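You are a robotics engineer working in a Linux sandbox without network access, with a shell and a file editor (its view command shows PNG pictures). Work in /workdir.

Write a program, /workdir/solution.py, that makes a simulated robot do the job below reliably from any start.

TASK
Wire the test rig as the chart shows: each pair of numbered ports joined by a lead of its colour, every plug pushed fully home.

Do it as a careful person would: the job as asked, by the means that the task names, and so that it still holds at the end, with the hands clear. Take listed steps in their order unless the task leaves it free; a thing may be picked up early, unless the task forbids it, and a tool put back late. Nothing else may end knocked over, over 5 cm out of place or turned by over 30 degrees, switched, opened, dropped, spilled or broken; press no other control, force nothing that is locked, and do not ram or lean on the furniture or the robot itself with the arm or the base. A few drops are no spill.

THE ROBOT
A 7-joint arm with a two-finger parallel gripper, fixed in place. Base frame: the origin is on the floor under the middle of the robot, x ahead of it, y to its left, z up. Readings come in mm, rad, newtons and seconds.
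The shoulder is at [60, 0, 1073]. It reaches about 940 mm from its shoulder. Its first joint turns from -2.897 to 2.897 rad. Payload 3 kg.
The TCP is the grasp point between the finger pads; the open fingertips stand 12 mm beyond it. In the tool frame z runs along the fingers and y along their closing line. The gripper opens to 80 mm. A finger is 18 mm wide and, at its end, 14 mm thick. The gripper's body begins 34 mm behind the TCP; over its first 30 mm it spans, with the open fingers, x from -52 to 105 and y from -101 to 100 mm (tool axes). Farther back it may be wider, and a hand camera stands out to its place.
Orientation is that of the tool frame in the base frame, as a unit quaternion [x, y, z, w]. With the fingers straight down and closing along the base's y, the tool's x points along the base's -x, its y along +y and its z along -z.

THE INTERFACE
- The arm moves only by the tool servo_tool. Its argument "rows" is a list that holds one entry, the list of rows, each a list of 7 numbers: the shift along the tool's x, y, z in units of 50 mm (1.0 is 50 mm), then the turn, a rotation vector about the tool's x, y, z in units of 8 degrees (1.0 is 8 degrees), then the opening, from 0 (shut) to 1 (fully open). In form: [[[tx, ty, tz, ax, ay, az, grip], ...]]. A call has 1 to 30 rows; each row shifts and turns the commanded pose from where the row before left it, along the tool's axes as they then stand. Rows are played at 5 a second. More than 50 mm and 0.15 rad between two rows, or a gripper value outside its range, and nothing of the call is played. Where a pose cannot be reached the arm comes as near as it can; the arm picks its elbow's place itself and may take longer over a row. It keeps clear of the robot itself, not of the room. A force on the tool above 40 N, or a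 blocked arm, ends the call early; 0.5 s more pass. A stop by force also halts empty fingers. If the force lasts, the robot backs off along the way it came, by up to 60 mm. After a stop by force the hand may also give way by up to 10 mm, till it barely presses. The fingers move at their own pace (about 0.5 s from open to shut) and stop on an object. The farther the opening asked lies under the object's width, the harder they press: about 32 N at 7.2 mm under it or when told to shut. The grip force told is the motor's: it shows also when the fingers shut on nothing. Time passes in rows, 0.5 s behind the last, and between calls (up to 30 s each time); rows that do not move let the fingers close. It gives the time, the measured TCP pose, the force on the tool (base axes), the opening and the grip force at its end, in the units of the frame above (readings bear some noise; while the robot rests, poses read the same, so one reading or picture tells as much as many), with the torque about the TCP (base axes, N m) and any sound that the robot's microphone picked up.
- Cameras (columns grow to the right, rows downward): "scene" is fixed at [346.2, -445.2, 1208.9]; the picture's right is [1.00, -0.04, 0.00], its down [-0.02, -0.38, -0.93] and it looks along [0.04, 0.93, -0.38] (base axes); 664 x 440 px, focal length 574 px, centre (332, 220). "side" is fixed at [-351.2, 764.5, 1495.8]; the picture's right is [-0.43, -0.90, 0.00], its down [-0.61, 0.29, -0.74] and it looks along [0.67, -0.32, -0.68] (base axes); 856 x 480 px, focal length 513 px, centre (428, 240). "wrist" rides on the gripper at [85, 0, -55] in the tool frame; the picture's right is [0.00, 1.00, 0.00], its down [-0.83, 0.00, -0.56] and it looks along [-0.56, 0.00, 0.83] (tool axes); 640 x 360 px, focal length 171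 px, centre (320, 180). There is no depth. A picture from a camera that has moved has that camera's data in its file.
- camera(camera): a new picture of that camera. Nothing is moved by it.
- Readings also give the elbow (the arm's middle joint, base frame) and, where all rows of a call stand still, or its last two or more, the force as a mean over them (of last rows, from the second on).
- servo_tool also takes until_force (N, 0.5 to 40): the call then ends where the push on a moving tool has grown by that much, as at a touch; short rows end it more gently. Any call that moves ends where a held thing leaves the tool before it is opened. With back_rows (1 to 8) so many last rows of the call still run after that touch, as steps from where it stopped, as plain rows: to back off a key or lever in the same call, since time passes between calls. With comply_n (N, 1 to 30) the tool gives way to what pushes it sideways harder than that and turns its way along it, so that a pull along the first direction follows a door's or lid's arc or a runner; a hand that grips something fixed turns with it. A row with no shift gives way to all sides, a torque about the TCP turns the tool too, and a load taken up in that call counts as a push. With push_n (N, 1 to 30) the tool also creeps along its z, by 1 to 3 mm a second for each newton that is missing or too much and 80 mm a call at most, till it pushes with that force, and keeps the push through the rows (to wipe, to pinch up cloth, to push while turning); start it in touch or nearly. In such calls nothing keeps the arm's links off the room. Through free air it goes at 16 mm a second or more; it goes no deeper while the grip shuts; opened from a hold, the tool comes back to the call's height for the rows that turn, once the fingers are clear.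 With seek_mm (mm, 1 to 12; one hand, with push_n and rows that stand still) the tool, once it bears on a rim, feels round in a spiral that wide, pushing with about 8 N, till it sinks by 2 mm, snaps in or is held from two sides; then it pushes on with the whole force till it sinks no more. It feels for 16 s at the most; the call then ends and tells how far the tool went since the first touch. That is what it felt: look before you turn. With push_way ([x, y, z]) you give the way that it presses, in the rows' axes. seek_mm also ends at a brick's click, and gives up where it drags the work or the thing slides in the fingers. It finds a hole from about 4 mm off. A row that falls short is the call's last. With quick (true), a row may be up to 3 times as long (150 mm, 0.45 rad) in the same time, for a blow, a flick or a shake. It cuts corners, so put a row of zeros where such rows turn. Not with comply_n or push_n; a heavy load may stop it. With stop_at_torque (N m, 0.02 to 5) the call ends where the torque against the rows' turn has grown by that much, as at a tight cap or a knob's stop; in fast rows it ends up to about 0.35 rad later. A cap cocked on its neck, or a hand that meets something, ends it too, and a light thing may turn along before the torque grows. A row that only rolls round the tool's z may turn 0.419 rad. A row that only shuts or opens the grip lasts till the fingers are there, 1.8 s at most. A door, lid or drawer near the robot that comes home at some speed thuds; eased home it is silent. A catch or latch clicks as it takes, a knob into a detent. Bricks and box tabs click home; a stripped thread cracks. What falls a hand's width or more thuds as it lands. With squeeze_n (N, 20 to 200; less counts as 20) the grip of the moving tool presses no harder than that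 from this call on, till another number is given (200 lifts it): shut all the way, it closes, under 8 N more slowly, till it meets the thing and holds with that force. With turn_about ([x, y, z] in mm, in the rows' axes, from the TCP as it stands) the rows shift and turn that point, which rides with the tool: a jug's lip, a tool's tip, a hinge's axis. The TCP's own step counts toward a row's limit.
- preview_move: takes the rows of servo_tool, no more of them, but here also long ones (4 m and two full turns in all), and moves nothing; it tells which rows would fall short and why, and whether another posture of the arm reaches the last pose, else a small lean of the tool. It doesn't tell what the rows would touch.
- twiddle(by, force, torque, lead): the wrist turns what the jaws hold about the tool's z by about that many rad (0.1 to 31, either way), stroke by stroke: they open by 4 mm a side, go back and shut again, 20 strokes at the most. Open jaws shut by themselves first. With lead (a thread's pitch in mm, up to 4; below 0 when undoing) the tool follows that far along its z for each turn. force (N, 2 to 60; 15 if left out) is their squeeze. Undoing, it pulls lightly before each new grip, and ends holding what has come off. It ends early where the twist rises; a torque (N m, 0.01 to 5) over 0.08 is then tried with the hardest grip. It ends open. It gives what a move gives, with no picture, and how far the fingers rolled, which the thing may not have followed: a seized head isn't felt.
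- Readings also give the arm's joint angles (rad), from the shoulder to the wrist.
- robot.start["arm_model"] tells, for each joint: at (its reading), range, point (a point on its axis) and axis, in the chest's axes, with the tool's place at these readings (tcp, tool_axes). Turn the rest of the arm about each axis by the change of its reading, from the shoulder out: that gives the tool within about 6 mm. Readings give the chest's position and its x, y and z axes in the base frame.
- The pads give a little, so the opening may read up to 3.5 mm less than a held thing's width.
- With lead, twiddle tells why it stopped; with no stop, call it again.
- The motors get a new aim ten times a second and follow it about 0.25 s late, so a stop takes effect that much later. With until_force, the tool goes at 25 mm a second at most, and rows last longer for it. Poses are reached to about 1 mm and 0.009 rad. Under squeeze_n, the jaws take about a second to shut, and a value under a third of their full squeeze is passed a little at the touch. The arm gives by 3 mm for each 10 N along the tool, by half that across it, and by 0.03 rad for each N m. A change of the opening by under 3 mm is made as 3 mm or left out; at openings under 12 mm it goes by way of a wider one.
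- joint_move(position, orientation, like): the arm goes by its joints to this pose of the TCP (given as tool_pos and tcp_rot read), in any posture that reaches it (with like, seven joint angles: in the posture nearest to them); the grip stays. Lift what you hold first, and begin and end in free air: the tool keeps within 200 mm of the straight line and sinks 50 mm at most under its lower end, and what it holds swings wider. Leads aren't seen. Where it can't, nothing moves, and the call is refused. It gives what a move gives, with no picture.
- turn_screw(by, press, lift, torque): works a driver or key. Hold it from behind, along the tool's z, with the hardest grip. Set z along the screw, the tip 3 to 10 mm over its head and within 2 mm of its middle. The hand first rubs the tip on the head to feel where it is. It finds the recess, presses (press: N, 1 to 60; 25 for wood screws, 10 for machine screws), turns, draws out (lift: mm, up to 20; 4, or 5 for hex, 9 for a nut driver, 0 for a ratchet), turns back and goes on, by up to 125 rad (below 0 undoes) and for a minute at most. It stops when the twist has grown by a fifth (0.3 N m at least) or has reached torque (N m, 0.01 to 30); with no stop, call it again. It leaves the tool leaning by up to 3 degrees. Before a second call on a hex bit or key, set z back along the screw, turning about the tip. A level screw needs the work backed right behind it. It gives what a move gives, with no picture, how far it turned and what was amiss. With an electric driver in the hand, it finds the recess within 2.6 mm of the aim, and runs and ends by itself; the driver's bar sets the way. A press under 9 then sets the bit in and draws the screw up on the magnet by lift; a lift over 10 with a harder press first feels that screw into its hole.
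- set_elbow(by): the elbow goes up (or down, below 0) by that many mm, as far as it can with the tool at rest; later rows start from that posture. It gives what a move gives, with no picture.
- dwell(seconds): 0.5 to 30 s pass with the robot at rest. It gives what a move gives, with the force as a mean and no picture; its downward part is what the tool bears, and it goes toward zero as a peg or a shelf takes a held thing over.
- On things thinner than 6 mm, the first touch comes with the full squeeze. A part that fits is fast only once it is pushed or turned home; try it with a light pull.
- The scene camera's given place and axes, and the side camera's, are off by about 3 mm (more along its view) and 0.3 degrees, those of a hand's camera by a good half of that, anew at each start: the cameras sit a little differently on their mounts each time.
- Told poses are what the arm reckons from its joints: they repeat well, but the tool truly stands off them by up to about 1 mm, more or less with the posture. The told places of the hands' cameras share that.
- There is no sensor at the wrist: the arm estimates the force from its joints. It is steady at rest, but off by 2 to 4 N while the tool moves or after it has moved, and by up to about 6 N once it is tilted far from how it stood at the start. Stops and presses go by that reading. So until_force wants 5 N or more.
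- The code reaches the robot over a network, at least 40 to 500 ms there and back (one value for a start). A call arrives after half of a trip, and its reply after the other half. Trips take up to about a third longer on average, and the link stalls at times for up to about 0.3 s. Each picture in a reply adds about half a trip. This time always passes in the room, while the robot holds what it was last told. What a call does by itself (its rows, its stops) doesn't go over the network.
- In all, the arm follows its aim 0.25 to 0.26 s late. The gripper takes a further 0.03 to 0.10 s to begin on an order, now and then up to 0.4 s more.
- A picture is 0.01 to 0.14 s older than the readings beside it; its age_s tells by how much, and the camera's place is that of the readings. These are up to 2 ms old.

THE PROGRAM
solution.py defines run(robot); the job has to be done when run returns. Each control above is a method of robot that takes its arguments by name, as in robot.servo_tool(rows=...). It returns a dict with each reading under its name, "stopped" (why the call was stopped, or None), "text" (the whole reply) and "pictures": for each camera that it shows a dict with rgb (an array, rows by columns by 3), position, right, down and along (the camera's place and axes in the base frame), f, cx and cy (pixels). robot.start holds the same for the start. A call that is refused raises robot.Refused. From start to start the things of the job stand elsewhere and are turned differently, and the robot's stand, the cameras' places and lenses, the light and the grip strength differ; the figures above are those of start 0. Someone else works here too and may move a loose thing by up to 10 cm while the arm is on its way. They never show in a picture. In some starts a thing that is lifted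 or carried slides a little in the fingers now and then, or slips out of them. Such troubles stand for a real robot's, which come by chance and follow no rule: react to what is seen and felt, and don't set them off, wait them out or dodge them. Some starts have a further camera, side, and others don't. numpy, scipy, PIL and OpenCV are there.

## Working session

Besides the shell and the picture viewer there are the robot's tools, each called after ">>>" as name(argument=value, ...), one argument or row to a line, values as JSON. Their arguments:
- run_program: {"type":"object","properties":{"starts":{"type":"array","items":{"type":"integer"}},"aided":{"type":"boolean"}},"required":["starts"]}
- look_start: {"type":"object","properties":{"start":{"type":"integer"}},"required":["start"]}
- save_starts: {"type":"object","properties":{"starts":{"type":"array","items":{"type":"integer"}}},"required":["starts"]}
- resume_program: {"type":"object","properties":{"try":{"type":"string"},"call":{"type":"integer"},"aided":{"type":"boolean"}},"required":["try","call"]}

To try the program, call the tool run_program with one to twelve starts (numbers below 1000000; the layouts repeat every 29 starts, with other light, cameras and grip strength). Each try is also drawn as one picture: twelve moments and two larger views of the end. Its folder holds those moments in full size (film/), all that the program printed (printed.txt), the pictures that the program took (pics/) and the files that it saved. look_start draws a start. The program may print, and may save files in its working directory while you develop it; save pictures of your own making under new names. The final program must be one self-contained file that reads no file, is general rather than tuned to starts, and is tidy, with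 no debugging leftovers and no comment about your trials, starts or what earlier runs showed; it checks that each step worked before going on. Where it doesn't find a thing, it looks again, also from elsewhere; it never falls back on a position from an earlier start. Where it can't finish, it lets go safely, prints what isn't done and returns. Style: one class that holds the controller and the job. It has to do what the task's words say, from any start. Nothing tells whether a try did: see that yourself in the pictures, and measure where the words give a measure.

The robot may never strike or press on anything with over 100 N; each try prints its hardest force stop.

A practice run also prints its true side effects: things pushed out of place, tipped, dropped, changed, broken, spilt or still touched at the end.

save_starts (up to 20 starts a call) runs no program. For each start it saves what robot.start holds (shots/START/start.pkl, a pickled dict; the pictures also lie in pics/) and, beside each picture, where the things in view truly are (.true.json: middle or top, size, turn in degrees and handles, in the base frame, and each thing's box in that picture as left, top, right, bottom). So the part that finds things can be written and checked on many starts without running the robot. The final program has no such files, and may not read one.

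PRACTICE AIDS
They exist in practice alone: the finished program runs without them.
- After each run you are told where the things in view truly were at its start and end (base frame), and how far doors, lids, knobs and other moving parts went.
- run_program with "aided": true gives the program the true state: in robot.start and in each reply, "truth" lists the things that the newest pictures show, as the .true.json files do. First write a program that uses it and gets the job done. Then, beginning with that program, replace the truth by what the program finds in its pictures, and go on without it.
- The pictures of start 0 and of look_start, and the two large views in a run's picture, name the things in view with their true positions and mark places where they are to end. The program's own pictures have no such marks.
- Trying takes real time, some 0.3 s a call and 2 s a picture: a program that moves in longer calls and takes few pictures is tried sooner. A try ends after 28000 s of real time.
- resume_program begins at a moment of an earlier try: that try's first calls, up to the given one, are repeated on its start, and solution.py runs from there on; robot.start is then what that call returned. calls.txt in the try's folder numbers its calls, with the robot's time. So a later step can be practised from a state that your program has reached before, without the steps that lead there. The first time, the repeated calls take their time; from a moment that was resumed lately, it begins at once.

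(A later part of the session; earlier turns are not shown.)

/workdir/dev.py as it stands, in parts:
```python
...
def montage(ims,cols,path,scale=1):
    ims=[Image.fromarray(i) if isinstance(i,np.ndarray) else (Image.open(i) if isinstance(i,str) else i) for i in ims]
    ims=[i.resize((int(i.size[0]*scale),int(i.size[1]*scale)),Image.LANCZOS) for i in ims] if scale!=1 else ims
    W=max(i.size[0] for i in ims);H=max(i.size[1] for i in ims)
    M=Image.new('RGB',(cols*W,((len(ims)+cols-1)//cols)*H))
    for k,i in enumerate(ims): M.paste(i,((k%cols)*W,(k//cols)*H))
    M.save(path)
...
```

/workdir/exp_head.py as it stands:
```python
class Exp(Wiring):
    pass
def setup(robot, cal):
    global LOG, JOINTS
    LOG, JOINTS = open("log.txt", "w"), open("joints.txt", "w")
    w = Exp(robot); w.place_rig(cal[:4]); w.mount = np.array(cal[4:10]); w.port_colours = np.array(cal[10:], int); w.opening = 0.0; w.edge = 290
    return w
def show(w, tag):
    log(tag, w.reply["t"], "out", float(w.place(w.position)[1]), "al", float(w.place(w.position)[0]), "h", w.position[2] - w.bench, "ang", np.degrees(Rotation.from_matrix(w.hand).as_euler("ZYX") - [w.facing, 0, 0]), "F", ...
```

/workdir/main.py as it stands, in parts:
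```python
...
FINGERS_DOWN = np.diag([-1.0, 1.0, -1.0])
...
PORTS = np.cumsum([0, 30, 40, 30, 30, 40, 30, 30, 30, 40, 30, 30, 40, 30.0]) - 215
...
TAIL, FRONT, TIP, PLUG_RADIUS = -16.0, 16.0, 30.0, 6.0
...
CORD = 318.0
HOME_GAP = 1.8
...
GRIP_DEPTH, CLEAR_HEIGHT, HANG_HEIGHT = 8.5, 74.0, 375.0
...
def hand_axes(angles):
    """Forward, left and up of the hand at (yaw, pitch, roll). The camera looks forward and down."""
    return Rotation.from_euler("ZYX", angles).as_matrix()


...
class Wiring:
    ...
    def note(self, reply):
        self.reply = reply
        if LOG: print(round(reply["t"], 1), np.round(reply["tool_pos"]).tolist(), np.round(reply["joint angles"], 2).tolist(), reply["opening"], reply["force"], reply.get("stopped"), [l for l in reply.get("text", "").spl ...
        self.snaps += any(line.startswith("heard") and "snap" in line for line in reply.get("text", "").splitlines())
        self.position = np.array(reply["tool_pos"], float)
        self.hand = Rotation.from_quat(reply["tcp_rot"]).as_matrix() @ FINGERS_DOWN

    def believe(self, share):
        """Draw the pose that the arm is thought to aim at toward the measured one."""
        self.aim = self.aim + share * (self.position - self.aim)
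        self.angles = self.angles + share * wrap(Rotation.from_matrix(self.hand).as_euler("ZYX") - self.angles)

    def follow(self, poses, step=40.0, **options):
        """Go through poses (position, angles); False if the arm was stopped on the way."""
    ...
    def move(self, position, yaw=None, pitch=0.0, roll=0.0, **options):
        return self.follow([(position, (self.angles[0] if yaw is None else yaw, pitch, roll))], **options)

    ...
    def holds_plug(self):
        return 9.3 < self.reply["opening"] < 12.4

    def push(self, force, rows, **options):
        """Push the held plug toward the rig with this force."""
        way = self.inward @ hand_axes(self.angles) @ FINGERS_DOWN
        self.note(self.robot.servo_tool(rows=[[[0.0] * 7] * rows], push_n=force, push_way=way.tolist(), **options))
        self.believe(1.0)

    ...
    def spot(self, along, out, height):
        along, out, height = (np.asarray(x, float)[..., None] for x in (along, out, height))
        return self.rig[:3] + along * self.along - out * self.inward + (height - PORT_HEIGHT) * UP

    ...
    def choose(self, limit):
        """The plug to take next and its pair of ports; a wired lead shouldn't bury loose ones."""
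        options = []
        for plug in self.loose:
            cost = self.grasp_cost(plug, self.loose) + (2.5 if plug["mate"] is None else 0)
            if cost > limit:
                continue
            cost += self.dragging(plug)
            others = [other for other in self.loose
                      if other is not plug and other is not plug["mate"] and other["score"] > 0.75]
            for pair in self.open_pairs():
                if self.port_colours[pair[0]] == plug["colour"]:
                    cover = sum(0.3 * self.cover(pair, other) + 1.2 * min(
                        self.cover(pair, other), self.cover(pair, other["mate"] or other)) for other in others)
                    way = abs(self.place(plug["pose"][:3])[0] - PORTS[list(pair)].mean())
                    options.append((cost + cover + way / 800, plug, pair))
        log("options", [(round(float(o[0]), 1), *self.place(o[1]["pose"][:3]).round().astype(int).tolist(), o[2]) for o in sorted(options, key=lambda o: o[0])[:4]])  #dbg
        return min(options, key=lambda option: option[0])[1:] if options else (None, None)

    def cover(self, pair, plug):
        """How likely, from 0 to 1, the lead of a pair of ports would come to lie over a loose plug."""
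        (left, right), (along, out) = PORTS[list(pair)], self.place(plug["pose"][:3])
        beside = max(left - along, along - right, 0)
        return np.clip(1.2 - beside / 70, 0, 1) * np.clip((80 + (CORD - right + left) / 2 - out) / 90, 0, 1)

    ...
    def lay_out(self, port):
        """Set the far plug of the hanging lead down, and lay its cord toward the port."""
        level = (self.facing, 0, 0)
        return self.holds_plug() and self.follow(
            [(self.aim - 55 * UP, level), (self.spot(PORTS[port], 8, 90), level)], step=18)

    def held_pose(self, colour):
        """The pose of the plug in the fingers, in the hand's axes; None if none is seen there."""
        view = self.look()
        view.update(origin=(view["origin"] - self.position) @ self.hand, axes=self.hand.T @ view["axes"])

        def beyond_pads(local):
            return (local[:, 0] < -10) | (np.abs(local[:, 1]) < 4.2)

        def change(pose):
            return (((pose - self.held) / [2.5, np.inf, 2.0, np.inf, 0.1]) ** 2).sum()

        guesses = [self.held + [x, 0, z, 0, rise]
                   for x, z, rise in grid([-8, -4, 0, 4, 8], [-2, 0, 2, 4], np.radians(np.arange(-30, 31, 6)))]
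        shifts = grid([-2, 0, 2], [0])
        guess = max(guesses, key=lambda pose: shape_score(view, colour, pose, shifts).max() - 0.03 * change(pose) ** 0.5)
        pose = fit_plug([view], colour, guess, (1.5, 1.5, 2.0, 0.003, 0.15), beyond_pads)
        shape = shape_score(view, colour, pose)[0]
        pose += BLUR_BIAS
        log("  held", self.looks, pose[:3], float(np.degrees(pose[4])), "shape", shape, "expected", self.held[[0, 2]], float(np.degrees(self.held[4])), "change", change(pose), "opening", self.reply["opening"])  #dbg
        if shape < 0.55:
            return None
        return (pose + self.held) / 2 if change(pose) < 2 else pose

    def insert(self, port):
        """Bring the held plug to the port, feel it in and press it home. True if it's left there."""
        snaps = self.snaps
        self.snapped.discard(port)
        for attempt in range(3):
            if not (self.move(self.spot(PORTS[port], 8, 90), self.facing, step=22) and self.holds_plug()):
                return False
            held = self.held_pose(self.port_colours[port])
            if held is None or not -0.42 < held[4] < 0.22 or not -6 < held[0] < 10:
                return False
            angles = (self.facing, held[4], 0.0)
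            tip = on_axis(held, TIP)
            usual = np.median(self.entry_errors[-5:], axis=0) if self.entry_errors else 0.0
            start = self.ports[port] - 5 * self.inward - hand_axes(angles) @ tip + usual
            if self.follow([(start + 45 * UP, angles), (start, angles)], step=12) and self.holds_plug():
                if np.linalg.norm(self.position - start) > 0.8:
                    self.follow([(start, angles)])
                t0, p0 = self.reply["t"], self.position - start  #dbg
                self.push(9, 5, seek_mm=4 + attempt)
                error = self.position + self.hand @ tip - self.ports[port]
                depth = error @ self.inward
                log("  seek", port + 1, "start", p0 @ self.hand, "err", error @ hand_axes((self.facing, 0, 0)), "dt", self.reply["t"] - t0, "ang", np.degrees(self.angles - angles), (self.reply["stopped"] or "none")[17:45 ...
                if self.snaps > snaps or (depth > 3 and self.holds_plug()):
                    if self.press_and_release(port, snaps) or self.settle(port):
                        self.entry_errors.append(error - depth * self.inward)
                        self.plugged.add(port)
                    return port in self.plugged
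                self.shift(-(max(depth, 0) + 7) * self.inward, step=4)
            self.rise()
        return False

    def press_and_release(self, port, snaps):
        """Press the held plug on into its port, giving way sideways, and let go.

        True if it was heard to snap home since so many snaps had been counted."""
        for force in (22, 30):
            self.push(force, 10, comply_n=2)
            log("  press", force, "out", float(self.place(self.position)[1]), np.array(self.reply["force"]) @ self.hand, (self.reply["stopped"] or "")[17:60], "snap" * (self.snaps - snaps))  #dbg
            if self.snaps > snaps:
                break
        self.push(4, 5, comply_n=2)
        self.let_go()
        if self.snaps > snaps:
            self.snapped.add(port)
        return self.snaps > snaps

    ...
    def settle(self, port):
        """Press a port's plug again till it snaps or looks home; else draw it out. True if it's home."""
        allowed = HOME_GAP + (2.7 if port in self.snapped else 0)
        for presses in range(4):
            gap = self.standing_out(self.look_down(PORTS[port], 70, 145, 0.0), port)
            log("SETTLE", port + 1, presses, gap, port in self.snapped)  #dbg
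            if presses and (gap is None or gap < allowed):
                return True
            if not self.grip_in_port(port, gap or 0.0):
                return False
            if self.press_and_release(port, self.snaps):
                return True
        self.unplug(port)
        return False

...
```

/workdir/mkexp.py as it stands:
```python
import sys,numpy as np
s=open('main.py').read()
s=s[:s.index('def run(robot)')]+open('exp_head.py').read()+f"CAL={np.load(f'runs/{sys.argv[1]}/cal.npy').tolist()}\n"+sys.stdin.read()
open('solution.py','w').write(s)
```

```bash
cd /workdir; python - <<'E'
s=open('main.py').read()
def rep(a,b,n=1):
    global s
    assert s.count(a)==n,(s.count(a),a)
    s=s.replace(a,b)
rep('''        """The pose of the plug in the fingers, in the hand's axes; None if none is seen there."""''','''        """The pose of the plug in the fingers, in the hand's axes; None if none is seen there.

        The hand is to be just above the rig, whose dark top then makes the background."""''')
rep('''            if not (self.move(self.spot(PORTS[port], 8, 90), self.facing, step=22) and self.holds_plug()):
                return False
''','''            above = [(self.spot(PORTS[port], out, height), (self.facing, 0, 0)) for out, height in ((14, 92), (12, 76))]
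            if not (self.follow(above, step=22) and self.holds_plug()):
                return False
''')
rep('''(self.spot(PORTS[port], 8, 90), level)], step=18)''','''(self.spot(PORTS[port], 14, 92), level)], step=18)''')
rep('''                depth = error @ self.inward
''','''                depth = error @ self.inward
                aside = error - depth * self.inward
''')
rep('''(depth > 3 and self.holds_plug())''','''(depth > 3 and np.linalg.norm(aside) < 5 and self.holds_plug())''')
rep('''append(error - depth * self.inward)''','''append(aside)''')
rep('''        allowed = HOME_GAP + (2.7 if port in self.snapped else 0)
''','')
rep('''            if presses and (gap is None or gap < allowed):
                return True
''','''            if port in self.snapped and presses >= 1 and (gap is None or gap < HOME_GAP + 2):
                return True
            if presses >= 2 and gap is not None and gap < HOME_GAP:
                return True
''')
open('main.py','w').write(s)
E
grep -n "" runs/012_start30/joints.txt | sed -n 1,3p | cut -c1-80; python - <<'E'
import re
J=open('/workdir/runs/012_start30/joints.txt').read().splitlines()
C=open('/workdir/runs/012_start30/calls.txt').read().splitlines()
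for l in J:
    if 'sank' in l: 
        t=float(l.split()[0]); print(l[:60], [c for c in C if abs(float(c.split()[1])-t)<0.4]); 
        if t>260: break
E
```

```text
1:0.0 [-20.0, 425.0, 1001.0] [0.95, -0.35, 0.8, 2.53, 0.33, 0.89, 1.51] 80.1 [0.
2:2.5 [218.0, 335.0, 1010.0] [0.96, -0.56, 0.19, 2.82, 0.12, 0.73, 0.05] 0.0 [-1
3:4.6 [394.0, 432.0, 896.0] [0.75, 0.21, 0.14, 2.4, -0.18, 0.29, 0.27] 0.0 [-2.1
77.0 [557.0, 393.0, 776.0] [0.7, 0.72, -0.03, 1.83, 0.03, 0. ['44 77.0 s servo_tool']
150.7 [589.0, 368.0, 775.0] [0.54, 0.74, 0.07, 1.8, -0.09, 0 ['87 150.7 s servo_tool']
212.4 [610.0, 346.0, 775.0] [0.66, 0.75, -0.1, 1.78, 0.11, 0 ['117 212.4 s servo_tool']
252.2 [487.0, 465.0, 776.0] [0.84, 0.71, -0.01, 1.83, 0.0, 0 ['136 252.2 s servo_tool']
372.8 [516.0, 436.0, 774.0] [0.83, 0.7, -0.07, 1.87, 0.08, 0 ['199 372.8 s servo_tool']
```

```bash
cd /workdir; cat > v/e1.txt <<'E'
def wiggle(w, force, amp, axes, comply, shift=0.0):
    way = w.inward @ hand_axes(w.angles) @ FINGERS_DOWN
    rows = [[0.0]*7]*3
    for ax in axes:
        for k in (1, -1, -1, 1):
            r = [0.0]*7
            if ax < 3: r[ax] = k*shift/50
            else: r[ax] = k*amp/8
            rows.append(r); rows.append([0.0]*7)
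    o = dict(comply_n=comply) if comply else {}
    w.note(w.robot.servo_tool(rows=[rows], push_n=force, push_way=way.tolist(), turn_about=[-22.0, 0.0, 8.5], **o)); w.believe(1.0)
def run(robot):
    w = setup(robot, CAL); show(w, "start")
    w.push(22, 10, comply_n=2); show(w, "p22")
    wiggle(w, 22, 1.5, (5,), 0); show(w, "yaw")
    if not w.snaps: wiggle(w, 22, 1.5, (4,), 0); show(w, "pitch")
    if not w.snaps: wiggle(w, 22, 1.5, (1,), 0, 1.0); show(w, "side")
    if not w.snaps: wiggle(w, 22, 1.5, (2,), 0, 1.0); show(w, "updown")
    print(open("log.txt").read())
E
python mkexp.py 012_start30 < v/e1.txt
```

```text
(no output)
```

>>> resume_program(
  try="012_start30",
  call=44,
)

```text
start 30: the program ran to its end; ended at 88 s after 4 calls; force stops 0; side effects: rig red lead a is still touched; picture: runs/013_start30/film.png
truly, at the start (base frame, mm): red lead middle [21.0, 650.0, 743.0]; red plug middle [77.0, 564.0, 746.0], turned 91.0 degrees; red plug middle [107.0, 593.0, 746.0], turned 103.0 degrees; red lead middle [449.0, 154.0, 743.0]; red plug middle [418.0, 252.0, 746.0], turned 26.0 degrees; red plug middle [460.0, 256.0, 746.0], turned 21.0 degrees; blue lead middle [207.0, 584.0, 743.0]; blue plug middle [289.0, 523.0, 746.0], turned 169.0 degrees; blue plug middle [309.0, 560.0, 746.0], turned 153.0 degrees; green lead middle [405.0, 374.0, 743.0]; green plug middle [336.0, 451.0, 746.0], turned 157.0 degrees; green plug middle [372.0, 472.0, 746.0], turned 105.0 degrees; blue lead middle [781.0, 254.0, 743.0]; blue plug middle [678.0, 264.0, 746.0], turned -168.0 degrees; blue plug middle [691.0, 304.0, 746.0], turned 177.0 degrees; red lead middle [107.0, 635.0, 743.0]
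truly, at the end (base frame, mm): red lead middle [21.0, 650.0, 743.0]; red plug middle [77.0, 564.0, 746.0], turned 91.0 degrees; red plug middle [107.0, 593.0, 746.0], turned 103.0 degrees; red lead middle [495.0, 308.0, 759.0]; red plug middle [565.0, 400.0, 767.0], turned -128.0 degrees; red plug middle [552.0, 180.0, 746.0], turned 28.0 degrees; blue lead middle [207.0, 584.0, 743.0]; blue plug middle [289.0, 523.0, 746.0], turned 169.0 degrees; blue plug middle [309.0, 560.0, 746.0], turned 153.0 degrees; green lead middle [405.0, 374.0, 743.0]; green plug middle [336.0, 451.0, 746.0], turned 157.0 degrees; green plug middle [372.0, 472.0, 746.0], turned 105.0 degrees; blue lead middle [781.0, 254.0, 743.0]; blue plug middle [678.0, 264.0, 746.0], turned -168.0 degrees; blue plug middle [691.0, 304.0, 746.0], turned 177.0 degrees; red lead middle [107.0, 635.0, 743.0]
start 77.0 out 21.03 al 144.2 h 35.96 ang [-1.12, 2.15, -0.12] F [-1.07, 1.18, -0.44] 10.6 stopped in row 5: it sank and bears again, or is held from two sides;  ['mean force: [-6.06, -4.36, -0.29]']
p22 79.6 out 19.97 al 144.27 h 36.46 ang [-1.12, 3.19, 0.05] F [-20.84, 0.47, 0.14] 10.6  ['mean force: [-14.85, -12.96, 2.64]']
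yaw 82.5 out 19.47 al 144.48 h 36.36 ang [-0.75, 3.09, 0.02] F [-22.13, 0.51, -0.79] 10.6  []
pitch 85.3 out 17.35 al 144.49 h 36.06 ang [-1.01, 3.49, -0.07] F [-18.38, -0.45, -2.82] 10.6  []
side 88.2 out 16.78 al 144.49 h 36.06 ang [-1.01, 3.49, -0.07] F [-21.55, -0.43, -0.91] 10.6  ['heard: snap']
```

```bash
cd /workdir; sed -n '1,/^def run/p' v/e1.txt > v/e2.txt; cat >> v/e2.txt <<'E'
    w = setup(robot, CAL); show(w, "start")
    tip = w.position + w.hand @ [22, 0, -8.5]
    a = (w.facing, 0.0, 0.0)
    w.follow([(tip - hand_axes(a) @ [22, 0, -8.5], a)]); show(w, "level")
    w.push(22, 10, comply_n=2); show(w, "p22")
    if not w.snaps: w.push(30, 10, comply_n=2); show(w, "p30")
    if not w.snaps: wiggle(w, 24, 2.0, (4, 5), 2); show(w, "wiggle comply")
    if not w.snaps: wiggle(w, 24, 2.0, (4, 1), 0, 1.0); show(w, "wiggle")
    print(open("log.txt").read())
E
python mkexp.py 012_start30 < v/e2.txt
```

```text
(no output)
```

>>> resume_program(
  try="012_start30",
  call=44,
)

```text
start 30: the program ran to its end; ended at 81 s after 2 calls; force stops 0; side effects: rig red lead a is still touched; picture: runs/014_start30/film.png
truly, at the start (base frame, mm): red lead middle [21.0, 650.0, 743.0]; red plug middle [77.0, 564.0, 746.0], turned 91.0 degrees; red plug middle [107.0, 593.0, 746.0], turned 103.0 degrees; red lead middle [449.0, 154.0, 743.0]; red plug middle [418.0, 252.0, 746.0], turned 26.0 degrees; red plug middle [460.0, 256.0, 746.0], turned 21.0 degrees; blue lead middle [207.0, 584.0, 743.0]; blue plug middle [289.0, 523.0, 746.0], turned 169.0 degrees; blue plug middle [309.0, 560.0, 746.0], turned 153.0 degrees; green lead middle [405.0, 374.0, 743.0]; green plug middle [336.0, 451.0, 746.0], turned 157.0 degrees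; green plug middle [372.0, 472.0, 746.0], turned 105.0 degrees; blue lead middle [781.0, 254.0, 743.0]; blue plug middle [678.0, 264.0, 746.0], turned -168.0 degrees; blue plug middle [691.0, 304.0, 746.0], turned 177.0 degrees; red lead middle [107.0, 635.0, 743.0]
truly, at the end (base frame, mm): red lead middle [21.0, 650.0, 743.0]; red plug middle [77.0, 564.0, 746.0], turned 91.0 degrees; red plug middle [107.0, 593.0, 746.0], turned 103.0 degrees; red lead middle [496.0, 308.0, 759.0]; red plug middle [566.0, 401.0, 766.0], turned -137.0 degrees; red plug middle [552.0, 181.0, 746.0], turned 28.0 degrees; blue lead middle [207.0, 584.0, 743.0]; blue plug middle [289.0, 523.0, 746.0], turned 169.0 degrees; blue plug middle [309.0, 560.0, 746.0], turned 153.0 degrees; green lead middle [405.0, 374.0, 743.0]; green plug middle [336.0, 451.0, 746.0], turned 157.0 degrees; green plug middle [372.0, 472.0, 746.0], turned 105.0 degrees; blue lead middle [781.0, 254.0, 743.0]; blue plug middle [678.0, 264.0, 746.0], turned -168.0 degrees; blue plug middle [691.0, 304.0, 746.0], turned 177.0 degrees; red lead middle [107.0, 635.0, 743.0]
start 77.0 out 21.03 al 144.2 h 35.96 ang [-1.12, 2.15, -0.12] F [-1.07, 1.18, -0.44] 10.6 stopped in row 5: it sank and bears again, or is held from two sides;  ['mean force: [-6.06, -4.36, -0.29]']
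level 77.8 out 21.31 al 144.91 h 35.16 ang [0.22, 0.06, 0.15] F [-0.42, 0.99, 0.2] 10.6  []
p22 80.5 out 16.22 al 144.77 h 35.26 ang [0.12, 0.83, 0.1] F [-20.26, 0.92, 2.51] 10.6  ['mean force: [-13.77, -11.86, 3.34]', 'heard: snap']
```

>>> resume_program(
  try="012_start30",
  call=136,
)

```text
start 30: the program ran to its end; ended at 256 s after 2 calls; force stops 0; side effects: rig red lead a is still touched; picture: runs/015_start30/film.png
truly, at the start (base frame, mm): red lead middle [21.0, 650.0, 743.0]; red plug middle [77.0, 564.0, 746.0], turned 91.0 degrees; red plug middle [107.0, 593.0, 746.0], turned 103.0 degrees; red lead middle [449.0, 154.0, 743.0]; red plug middle [418.0, 252.0, 746.0], turned 26.0 degrees; red plug middle [460.0, 256.0, 746.0], turned 21.0 degrees; blue lead middle [207.0, 584.0, 743.0]; blue plug middle [289.0, 523.0, 746.0], turned 169.0 degrees; blue plug middle [309.0, 560.0, 746.0], turned 153.0 degrees; green lead middle [405.0, 374.0, 743.0]; green plug middle [336.0, 451.0, 746.0], turned 157.0 degrees; green plug middle [372.0, 472.0, 746.0], turned 105.0 degrees; blue lead middle [781.0, 254.0, 743.0]; blue plug middle [678.0, 264.0, 746.0], turned -168.0 degrees; blue plug middle [691.0, 304.0, 746.0], turned 177.0 degrees; red lead middle [107.0, 635.0, 743.0]
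truly, at the end (base frame, mm): red lead middle [21.0, 650.0, 743.0]; red plug middle [77.0, 564.0, 746.0], turned 91.0 degrees; red plug middle [107.0, 593.0, 746.0], turned 103.0 degrees; red lead middle [511.0, 327.0, 757.0]; red plug middle [566.0, 401.0, 766.0], turned -53.0 degrees; red plug middle [595.0, 373.0, 766.0], turned 135.0 degrees; blue lead middle [207.0, 584.0, 743.0]; blue plug middle [289.0, 523.0, 746.0], turned 169.0 degrees; blue plug middle [309.0, 560.0, 746.0], turned 153.0 degrees; green lead middle [405.0, 374.0, 743.0]; green plug middle [336.0, 451.0, 746.0], turned 157.0 degrees; green plug middle [372.0, 472.0, 746.0], turned 105.0 degrees; blue lead middle [781.0, 254.0, 743.0]; blue plug middle [678.0, 264.0, 746.0], turned -168.0 degrees; blue plug middle [691.0, 304.0, 746.0], turned 177.0 degrees; red lead middle [107.0, 635.0, 743.0]
start 252.2 out 20.21 al 44.21 h 35.76 ang [-0.77, 2.73, -0.62] F [-2.48, 2.17, -0.59] 10.9 stopped in row 5: it sank and bears again, or is held from two sides;  ['mean force: [-6.18, -5.41, -0.14]']
level 253.2 out 20.57 al 44.71 h 34.76 ang [0.12, -0.11, -0.04] F [-1.69, 1.42, 1.1] 10.9  []
p22 255.9 out 16.47 al 44.71 h 34.86 ang [0.22, 0.56, -0.14] F [-18.53, 1.78, 1.62] 10.6  ['mean force: [-13.89, -11.82, 2.68]', 'heard: snap']
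```

```bash
cd /workdir; python - <<'E'
s=open('main.py').read()
def rep(a,b,n=1):
    global s
    assert s.count(a)==n,(s.count(a),a)
    s=s.replace(a,b)
rep('''    def press_and_release(self, port, snaps):
        """Press the held plug on into its port, giving way sideways, and let go.

        True if it was heard to snap home since so many snaps had been counted."""
        for force in (22, 30):
''','''    def press_and_release(self, port, snaps, pitch=0.0):
        """Set the held plug square to its port, press it on, giving way sideways, and let go.

        True if it was heard to snap home since so many snaps had been counted."""
        pin = np.array([TIP - 8, 0, -GRIP_DEPTH])
        for force, lean in ((22, 0.0), (30, -0.02)):
            if self.snaps == snaps:
                square = (self.facing, pitch + lean, 0.0)
                self.follow([(self.position + (self.hand - hand_axes(square)) @ pin, square)])
''')
rep('''self.press_and_release(port, snaps) or''','''self.press_and_release(port, snaps, held[4]) or''')
open('main.py','w').write(s)
E
cp main.py solution.py; grep -E -B6 -A12 "LIFT" runs/012_start30/log.txt | grep -v "^elbow\|^  " | cut -c1-260;  grep -E -B3 -A3 "COST 10" runs/012_start42/log.txt | cut -c1-200; ls runs/012_start30 | grep map | tr '\n' ' '
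```

```text
survey 79 650.3 edge 287.0 loose 4 [('r', -251, 195, 1.15, 1.2, 324), ('r', -255, 154, 1.09, 1.2, 324), ('b', -158, 81, 1.09, 2.3, 320), ('b', -145, 121, 0.98, 2.3, 320)]
options [(3.1, -158, 81, (3, 6)), (4.3, -251, 195, (1, 2)), (5.7, -145, 121, (3, 6)), (5.9, -255, 154, (1, 2))]
landing 68.17 3 [-30.0, 190.0]
pick 81 659.0 blue [-157.21, 80.89] h 6.0 yaw -73.86 rise 0.82 shape [0.92, 0.92] hemmed 0.06 tcp 14.59 0.03
LIFT stopped stopped in row 6: the force on the tool changed by as much as was asked; the commanded pose now lies on the row's line, as far along as the tool got 133.46
FAILED first 4
PUT DOWN [-160.0, 200.0] 10.9
survey 85 686.5 edge 287.0 loose 4 [('r', -250, 195, 1.15, 1.3, 324), ('b', -142, 124, 1.15, 3.3, 324), ('b', -141, 96, 1.14, 3.3, 324), ('r', -255, 155, 1.06, 1.3, 324)]
options [(3.1, -250, 195, (1, 2)), (4.8, -255, 155, (1, 2)), (11.7, -142, 124, (3, 6))]
landing 74.89 1 [-390.0, 140.0]
pick 87 695.4 red [-250.38, 195.32] h 6.0 yaw -84.59 rise -1.82 shape [0.99, 0.99] hemmed 0.0 tcp 14.5 0.0
mate 89 [-390.0, 140.0] [(-366, 179, 1.1, 2.2, 4.5)]
  seek 7 start [0.33, 0.6, 0.25] err [12.23, -0.22, -0.13] dt 6.2 ang [-0.16, 1.01, -0.2]  it sank and bears again, or 10.9 snap
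  press 22 out 15.4 [-19.23, -0.31, -0.74]  snap
mate 76 [-70.0, 200.0] [(-91, 165, 1.17, 1.9, 3.9)]
mate COST 10.0
FAILED mate 7
elbow 1.0 [0.82, 0.17, -0.39, 2.29, -0.06, 0.98, -0.33] [0.36, 0.16, 0.06, 2.29, -0.14, 0.99, -0.27] [0.11, -0.45, 0.31] 1.7 None
survey 83 618.6 edge 287.0 loose 5 [('r', -47, 215, 1.2, 6.3, 336), ('b', -92, 165, 1.19, -1.0, 0), ('r', -108, 191, 1.2, 6.3, 336), ('r', -316, 36, 1.15, 1.0, 320), ('r', -324, -6, 1.0, 1.0, 320)]
map013.jpg map019.jpg map026.jpg map030.jpg map040.jpg map044.jpg map054.jpg map058.jpg map068.jpg map072.jpg map079.jpg map085.jpg map089.jpg map096.jpg map100.jpg map104.jpg 
```

```bash
cd /workdir; python - <<'E'
from dev import *
ims=[np.array(Image.open(f))[20:400,130:730] for f in ['runs/012_start30/map013.jpg','runs/012_start30/map079.jpg','runs/012_start30/map085.jpg','runs/012_start30/map096.jpg','runs/012_start30/map100.jpg','runs/012_start42/map076.jpg']]
montage(ims,3,'v/a.png',0.9)
E
grep -E "^options|^pick" runs/012_start30/log.txt | cut -c1-150 | head -16;  awk '$1>660 && $1<680' runs/012_start30/joints.txt | cut -c1-160
```

```text
options [(-0.1, 152, 224, (11, 12)), (-0.1, 179, 192, (11, 12)), (-0.0, 152, 224, (8, 13)), (0.0, 179, 192, (8, 13))]
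pick 15 45.8 red [151.01, 223.77] h 6.0 yaw 50.16 rise -1.84 shape [1.0, 0.99] hemmed 0.0 tcp 14.5 0.0
pick 21 127.7 red [284.38, 173.21] h 6.0 yaw -107.05 rise -0.99 shape [1.0, 1.0] hemmed 0.0 tcp 14.5 0.0
options [(0.1, 297, 216, (8, 13)), (0.3, -35, 99, (4, 9)), (0.4, -46, 140, (4, 9)), (0.4, 291, 258, (8, 13))]
pick 28 182.4 red [296.36, 216.17] h 6.0 yaw 81.1 rise -0.94 shape [0.99, 0.99] hemmed 0.0 tcp 14.5 0.0
pick 32 228.1 red [379.1, 170.82] h 6.0 yaw -113.64 rise 0.22 shape [0.97, 0.99] hemmed 0.0 tcp 14.5 0.0
options [(0.3, -35, 98, (4, 9)), (0.4, -46, 139, (4, 9)), (1.9, 329, 23, (7, 10)), (2.1, -323, 240, (0, 5))]
pick 42 329.6 green [-35.7, 97.86] h 6.0 yaw 74.66 rise -2.6 shape [1.0, 1.0] hemmed 0.0 tcp 14.5 -0.03
pick 46 387.8 green [278.08, 165.97] h 6.0 yaw -88.93 rise -2.45 shape [1.0, 1.0] hemmed 0.0 tcp 14.5 0.0
options [(0.3, 329, 23, (7, 10)), (1.4, -323, 240, (0, 5)), (1.6, -145, 121, (3, 6)), (1.8, -145, 121, (7, 10))]
pick 56 449.8 blue [327.27, 23.33] h 6.0 yaw 118.41 rise 1.52 shape [1.0, 1.0] hemmed 0.0 tcp 14.5 0.0
pick 60 495.0 blue [308.11, 143.41] h 6.0 yaw -87.34 rise 1.57 shape [1.0, 1.0] hemmed 0.0 tcp 14.5 0.0
options [(1.3, -324, 240, (0, 5)), (1.6, -145, 120, (3, 6)), (2.2, -157, 81, (3, 6)), (2.6, -251, 195, (0, 5))]
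pick 70 550.6 red [-323.03, 240.26] h 6.0 yaw -90.28 rise -0.24 shape [0.85, 0.98] hemmed 0.0 tcp 14.5 0.0
pick 74 605.0 red [-61.46, 193.79] h 6.0 yaw -123.4 rise -1.39 shape [1.0, 1.0] hemmed 0.0 tcp 14.5 0.0
options [(3.1, -158, 81, (3, 6)), (4.3, -251, 195, (1, 2)), (5.7, -145, 121, (3, 6)), (5.9, -255, 154, (1, 2))]
661.3 [302.0, 564.0, 777.0] [1.26, 0.66, -0.1, 1.97, 0.12, 0.49, 1.59] 19.0 [-1.8, 0.9, -0.4] None []
662.9 [302.0, 564.0, 754.0] [1.26, 0.71, -0.09, 1.95, 0.12, 0.46, 1.58] 19.0 [-1.1, 0.7, 0.2] None []
664.0 [302.0, 565.0, 754.0] [1.26, 0.71, -0.09, 1.95, 0.12, 0.46, 1.58] 10.9 [-1.2, 0.7, 0.1] None []
665.8 [301.0, 564.0, 784.0] [1.26, 0.64, -0.1, 1.97, 0.11, 0.51, 1.59] 10.9 [-1.1, 0.8, -1.7] None []
670.5 [293.0, 555.0, 874.0] [1.22, 0.43, -0.04, 2.04, 0.02, 0.66, 1.33] 10.9 [-0.1, 3.7, -6.2] stopped in row 6: the force on the tool changed by as much as was
672.9 [276.0, 537.0, 855.0] [1.23, 0.41, -0.04, 2.13, 0.02, 0.58, 1.35] 10.9 [3.3, 5.3, -7.7] stopped in row 3: the force on the tool changed by as much as was 
675.2 [274.0, 536.0, 815.0] [1.23, 0.5, -0.03, 2.11, 0.03, 0.54, 1.34] 10.9 [-1.2, 1.0, -0.6] None []
676.2 [274.0, 536.0, 815.0] [1.23, 0.5, -0.03, 2.11, 0.03, 0.54, 1.34] 17.9 [-1.1, 1.0, -0.4] None []
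677.7 [274.0, 536.0, 890.0] [1.22, 0.34, -0.03, 2.12, 0.02, 0.69, 1.35] 17.9 [-0.6, -0.6, -0.8] None []
```

View /workdir/v/a.png

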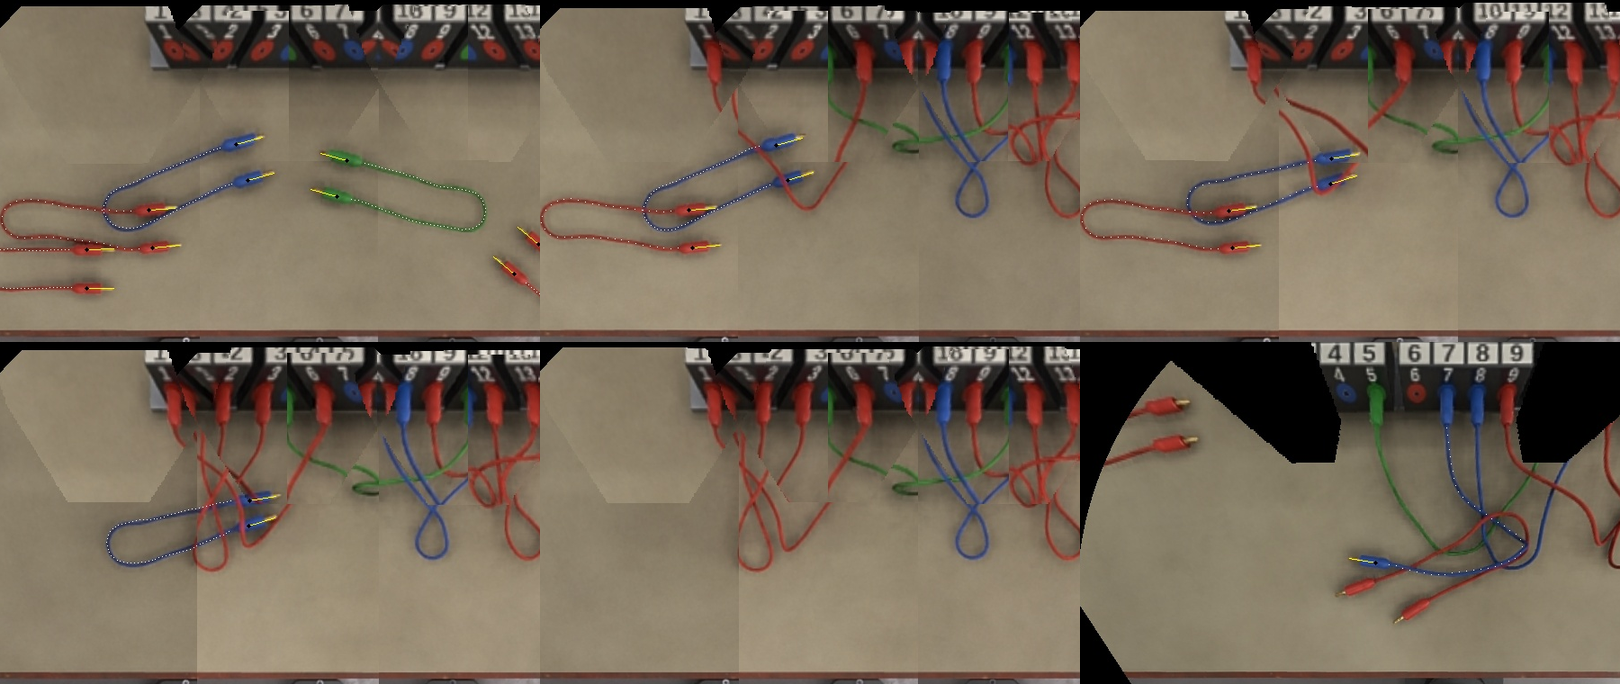

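```bash
cd /workdir; python - <<'E'
s=open('main.py').read()
def rep(a,b,n=1):
    global s
    assert s.count(a)==n,(s.count(a),a)
    s=s.replace(a,b)
rep('sum(0.3 * self.cover(pair, other) + 1.2 * min(','sum(0.5 * self.cover(pair, other) + 1.6 * min(')
rep('np.clip((80 + (CORD - right + left) / 2 - out) / 90, 0, 1)','np.clip((95 + (CORD - right + left) / 2 - out) / 90, 0, 1)')
open('main.py','w').write(s)
E
cp main.py solution.py; python -c "import main"; cat runs/01[012]_*/joints.txt | grep -o "stopped in row [0-9]*: .\{30\}" | sed 's/row [0-9]*//' | sort | uniq -c; cat runs/01[012]_*/joints.txt | grep -o "'heard.*" | sort | uniq -c; grep -l "NOT THERE" runs/01[012]_*/log.txt
```

```text
    288 stopped in : it sank and bears again, or is
     14 stopped in : the force on the tool changed 
      1 stopped in : the force on the tool passed i
      6 'heard: pop']
    292 'heard: snap']
```

>>> run_program(
  starts=[61,1000,2003,30010,400016,77],
)

```text
start 61: the program ran to its end; ended at 891 s after 463 calls; force stops 0; side effects: none; picture: runs/016_start61/film.png
truly, at the start (base frame, mm): red lead middle [508.0, 364.0, 743.0]; red plug middle [518.0, 261.0, 746.0], turned 70.0 degrees; red plug middle [558.0, 274.0, 746.0], turned 85.0 degrees; red lead middle [462.0, -155.0, 743.0]; red plug middle [449.0, -50.0, 746.0], turned 118.0 degrees; red plug middle [489.0, -64.0, 746.0], turned 31.0 degrees; blue lead middle [466.0, 484.0, 743.0]; blue plug middle [460.0, 382.0, 746.0], turned 126.0 degrees; blue plug middle [501.0, 388.0, 746.0], turned -82.0 degrees; green lead middle [449.0, 19.0, 743.0]; green plug middle [486.0, 113.0, 746.0], turned 73.0 degrees; green plug middle [523.0, 92.0, 746.0], turned 43.0 degrees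; blue lead middle [550.0, -276.0, 743.0]; blue plug middle [575.0, -176.0, 746.0], turned 93.0 degrees; blue plug middle [612.0, -194.0, 746.0], turned 79.0 degrees; red lead middle [618.0, 455.0, 743.0]
truly, at the end (base frame, mm): red lead middle [541.0, 313.0, 756.0]; red plug middle [634.0, 273.0, 766.0], turned -90.0 degrees; red plug middle [634.0, 313.0, 766.0], turned 77.0 degrees; red lead middle [546.0, -69.0, 752.0]; red plug middle [634.0, -17.0, 766.0], turned -92.0 degrees; red plug middle [634.0, -57.0, 766.0], turned 113.0 degrees; blue lead middle [545.0, 195.0, 754.0]; blue plug middle [634.0, 243.0, 766.0], turned -40.0 degrees; blue plug middle [634.0, 143.0, 766.0], turned -85.0 degrees; green lead middle [543.0, 132.0, 752.0]; green plug middle [634.0, 213.0, 766.0], turned -65.0 degrees; green plug middle [634.0, 43.0, 766.0], turned 65.0 degrees; blue lead middle [547.0, 70.0, 764.0]; blue plug middle [634.0, 113.0, 766.0], turned -90.0 degrees; blue plug middle [634.0, 13.0, 766.0], turned -81.0 degrees; red lead middle [545.0, 263.0, 753.0]
The rig is wired.

start 1000: the program ran to its end; ended at 1045 s after 542 calls; force stops 1, the hardest at 40 N; side effects: none; picture: runs/016_start1000/film.png
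truly, at the start (base frame, mm): red lead middle [505.0, 327.0, 744.0]; red plug middle [510.0, 223.0, 746.0], turned -3.0 degrees; red plug middle [547.0, 235.0, 746.0], turned 17.0 degrees; red lead middle [478.0, -183.0, 745.0]; red plug middle [408.0, -104.0, 746.0], turned 112.0 degrees; red plug middle [448.0, -90.0, 746.0], turned 168.0 degrees; blue lead middle [470.0, 327.0, 743.0]; blue plug middle [430.0, 238.0, 746.0], turned 170.0 degrees; blue plug middle [467.0, 221.0, 746.0], turned 15.0 degrees; green lead middle [459.0, -36.0, 743.0]; green plug middle [499.0, 48.0, 746.0], turned 119.0 degrees; green plug middle [538.0, 34.0, 746.0], turned 19.0 degrees; blue lead middle [628.0, -197.0, 743.0]; blue plug middle [574.0, -111.0, 746.0], turned 117.0 degrees; blue plug middle [613.0, -94.0, 746.0], turned 104.0 degrees; red lead middle [699.0, 482.0, 743.0]
truly, at the end (base frame, mm): red lead middle [565.0, 203.0, 755.0]; red plug middle [634.0, 123.0, 766.0], turned 62.0 degrees; red plug middle [634.0, 293.0, 766.0], turned 99.0 degrees; red lead middle [539.0, 242.0, 755.0]; red plug middle [634.0, 223.0, 766.0], turned -87.0 degrees; red plug middle [634.0, 263.0, 766.0], turned -94.0 degrees; blue lead middle [554.0, 113.0, 759.0]; blue plug middle [633.0, 193.0, 766.0], turned -91.0 degrees; blue plug middle [634.0, 93.0, 766.0], turned 70.0 degrees; green lead middle [546.0, 70.0, 752.0]; green plug middle [634.0, -7.0, 766.0], turned -90.0 degrees; green plug middle [634.0, 163.0, 766.0], turned -79.0 degrees; blue lead middle [536.0, 15.0, 753.0]; blue plug middle [633.0, 63.0, 766.0], turned 80.0 degrees; blue plug middle [634.0, -37.0, 766.0], turned 83.0 degrees; red lead middle [556.0, -60.0, 760.0]
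The rig is wired.

start 2003: the program ran to its end; ended at 957 s after 420 calls; force stops 0; side effects: none; picture: runs/016_start2003/film.png
truly, at the start (base frame, mm): red lead middle [240.0, 595.0, 744.0]; red plug middle [297.0, 528.0, 746.0], turned 54.0 degrees; red plug middle [334.0, 548.0, 746.0], turned -174.0 degrees; red lead middle [629.0, 275.0, 743.0]; red plug middle [532.0, 272.0, 746.0], turned -129.0 degrees; red plug middle [540.0, 313.0, 746.0], turned 91.0 degrees; blue lead middle [158.0, 608.0, 743.0]; blue plug middle [178.0, 507.0, 746.0], turned 134.0 degrees; blue plug middle [217.0, 524.0, 746.0], turned 137.0 degrees; green lead middle [429.0, 363.0, 743.0]; green plug middle [327.0, 376.0, 746.0], turned -162.0 degrees; green plug middle [341.0, 415.0, 746.0], turned 146.0 degrees; blue lead middle [792.0, 251.0, 743.0]; blue plug middle [692.0, 275.0, 746.0], turned -124.0 degrees; blue plug middle [710.0, 313.0, 746.0], turned 171.0 degrees; red lead middle [176.0, 697.0, 743.0]
truly, at the end (base frame, mm): red lead middle [321.0, 543.0, 755.0]; red plug middle [311.0, 656.0, 766.0], turned -41.0 degrees; red plug middle [432.0, 535.0, 766.0], turned -45.0 degrees; red lead middle [518.0, 318.0, 750.0]; red plug middle [566.0, 401.0, 766.0], turned 45.0 degrees; red plug middle [595.0, 373.0, 766.0], turned -37.0 degrees; blue lead middle [358.0, 486.0, 752.0]; blue plug middle [382.0, 585.0, 766.0], turned -17.0 degrees; blue plug middle [453.0, 514.0, 766.0], turned 2.0 degrees; green lead middle [420.0, 453.0, 766.0]; green plug middle [404.0, 564.0, 766.0], turned -14.0 degrees; green plug middle [524.0, 443.0, 766.0], turned 136.0 degrees; blue lead middle [443.0, 400.0, 754.0]; blue plug middle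 [545.0, 422.0, 766.0], turned -52.0 degrees; blue plug middle [474.0, 493.0, 766.0], turned 124.0 degrees; red lead middle [288.0, 545.0, 761.0]
The rig is wired.

start 30010: the program ran to its end; ended at 737 s after 404 calls; force stops 0; side effects: none; picture: runs/016_start30010/film.png
truly, at the start (base frame, mm): red lead middle [489.0, 368.0, 743.0]; red plug middle [470.0, 266.0, 746.0], turned 158.0 degrees; red plug middle [512.0, 267.0, 746.0], turned 159.0 degrees; red lead middle [456.0, -177.0, 743.0]; red plug middle [476.0, -77.0, 746.0], turned 13.0 degrees; red plug middle [515.0, -93.0, 746.0], turned 77.0 degrees; blue lead middle [422.0, 403.0, 743.0]; blue plug middle [383.0, 308.0, 746.0], turned 105.0 degrees; blue plug middle [424.0, 300.0, 746.0], turned 96.0 degrees; green lead middle [441.0, 76.0, 743.0]; green plug middle [418.0, 176.0, 746.0], turned 128.0 degrees; green plug middle [460.0, 177.0, 746.0], turned 75.0 degrees; blue lead middle [580.0, -254.0, 743.0]; blue plug middle [571.0, -152.0, 746.0], turned 112.0 degrees; blue plug middle [613.0, -157.0, 746.0], turned 97.0 degrees; red lead middle [488.0, 475.0, 744.0]
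truly, at the end (base frame, mm): red lead middle [540.0, 296.0, 750.0]; red plug middle [634.0, 313.0, 766.0], turned -78.0 degrees; red plug middle [634.0, 273.0, 766.0], turned 81.0 degrees; red lead middle [536.0, -37.0, 751.0]; red plug middle [634.0, -17.0, 766.0], turned -34.0 degrees; red plug middle [634.0, -57.0, 766.0], turned 9.0 degrees; blue lead middle [536.0, 192.0, 754.0]; blue plug middle [634.0, 143.0, 766.0], turned -88.0 degrees; blue plug middle [634.0, 243.0, 766.0], turned -29.0 degrees; green lead middle [550.0, 123.0, 755.0]; green plug middle [634.0, 43.0, 766.0], turned -90.0 degrees; green plug middle [634.0, 213.0, 766.0], turned -82.0 degrees; blue lead middle [601.0, 83.0, 755.0]; blue plug middle [634.0, 13.0, 766.0], turned -122.0 degrees; blue plug middle [634.0, 113.0, 766.0], turned 107.0 degrees; red lead middle [546.0, 261.0, 750.0]
The rig is wired.

start 400016: the program ran to its end; ended at 800 s after 412 calls; force stops 0; side effects: none; picture: runs/016_start400016/film.png
truly, at the start (base frame, mm): red lead middle [111.0, 550.0, 743.0]; red plug middle [133.0, 450.0, 746.0], turned 70.0 degrees; red plug middle [171.0, 466.0, 746.0], turned 82.0 degrees; red lead middle [582.0, 151.0, 743.0]; red plug middle [485.0, 183.0, 746.0], turned 108.0 degrees; red plug middle [506.0, 219.0, 746.0], turned 118.0 degrees; blue lead middle [194.0, 636.0, 745.0]; blue plug middle [227.0, 541.0, 746.0], turned 123.0 degrees; blue plug middle [264.0, 561.0, 746.0], turned 56.0 degrees; green lead middle [388.0, 223.0, 743.0]; green plug middle [304.0, 282.0, 746.0], turned 170.0 degrees; green plug middle [334.0, 311.0, 746.0], turned 118.0 degrees; blue lead middle [546.0, 249.0, 743.0]; blue plug middle [445.0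, 269.0, 746.0], turned -174.0 degrees; blue plug middle [462.0, 307.0, 746.0], turned 172.0 degrees; red lead middle [88.0, 676.0, 743.0]
truly, at the end (base frame, mm): red lead middle [254.0, 508.0, 760.0]; red plug middle [297.0, 599.0, 766.0], turned -45.0 degrees; red plug middle [326.0, 571.0, 766.0], turned -45.0 degrees; red lead middle [466.0, 295.0, 762.0]; red plug middle [559.0, 338.0, 766.0], turned -45.0 degrees; red plug middle [531.0, 366.0, 766.0], turned 132.0 degrees; blue lead middle [316.0, 444.0, 752.0]; blue plug middle [418.0, 479.0, 766.0], turned -28.0 degrees; blue plug middle [347.0, 549.0, 766.0], turned 113.0 degrees; green lead middle [363.0, 410.0, 758.0]; green plug middle [488.0, 408.0, 766.0], turned 93.0 degrees; green plug middle [368.0, 528.0, 766.0], turned 136.0 degrees; blue lead middle [408.0, 351.0, 751.0]; blue plug middle [439.0, 457.0, 766.0], turned -35.0 degrees; blue plug middle [510.0, 387.0, 766.0], turned -38.0 degrees; red lead middle [274.0, 503.0, 765.0]
The rig is wired.

start 77: the program ran to its end; ended at 831 s after 417 calls; force stops 0; side effects: none; picture: runs/016_start77/film.png
truly, at the start (base frame, mm): red lead middle [111.0, 550.0, 743.0]; red plug middle [133.0, 450.0, 746.0], turned 70.0 degrees; red plug middle [171.0, 466.0, 746.0], turned 82.0 degrees; red lead middle [582.0, 151.0, 743.0]; red plug middle [485.0, 183.0, 746.0], turned 108.0 degrees; red plug middle [506.0, 219.0, 746.0], turned 118.0 degrees; blue lead middle [194.0, 636.0, 745.0]; blue plug middle [227.0, 541.0, 746.0], turned 123.0 degrees; blue plug middle [264.0, 561.0, 746.0], turned 56.0 degrees; green lead middle [388.0, 223.0, 743.0]; green plug middle [304.0, 282.0, 746.0], turned 170.0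 degrees; green plug middle [334.0, 311.0, 746.0], turned 118.0 degrees; blue lead middle [546.0, 249.0, 743.0]; blue plug middle [445.0, 269.0, 746.0], turned -174.0 degrees; blue plug middle [462.0, 307.0, 746.0], turned 172.0 degrees; red lead middle [88.0, 676.0, 743.0]
truly, at the end (base frame, mm): red lead middle [254.0, 507.0, 760.0]; red plug middle [297.0, 599.0, 766.0], turned -45.0 degrees; red plug middle [326.0, 571.0, 766.0], turned 8.0 degrees; red lead middle [473.0, 285.0, 750.0]; red plug middle [531.0, 366.0, 766.0], turned 37.0 degrees; red plug middle [559.0, 337.0, 766.0], turned -132.0 degrees; blue lead middle [315.0, 444.0, 752.0]; blue plug middle [418.0, 479.0, 766.0], turned -120.0 degrees; blue plug middle [347.0, 549.0, 766.0], turned -61.0 degrees; green lead middle [363.0, 410.0, 758.0]; green plug middle [488.0, 408.0, 766.0], turned 122.0 degrees; green plug middle [368.0, 528.0, 766.0], turned 135.0 degrees; blue lead middle [407.0, 352.0, 751.0]; blue plug middle [439.0, 458.0, 766.0], turned 60.0 degrees; blue plug middle [510.0, 387.0, 766.0], turned 3.0 degrees; red lead middle [274.0, 503.0, 765.0]
The rig is wired.
```

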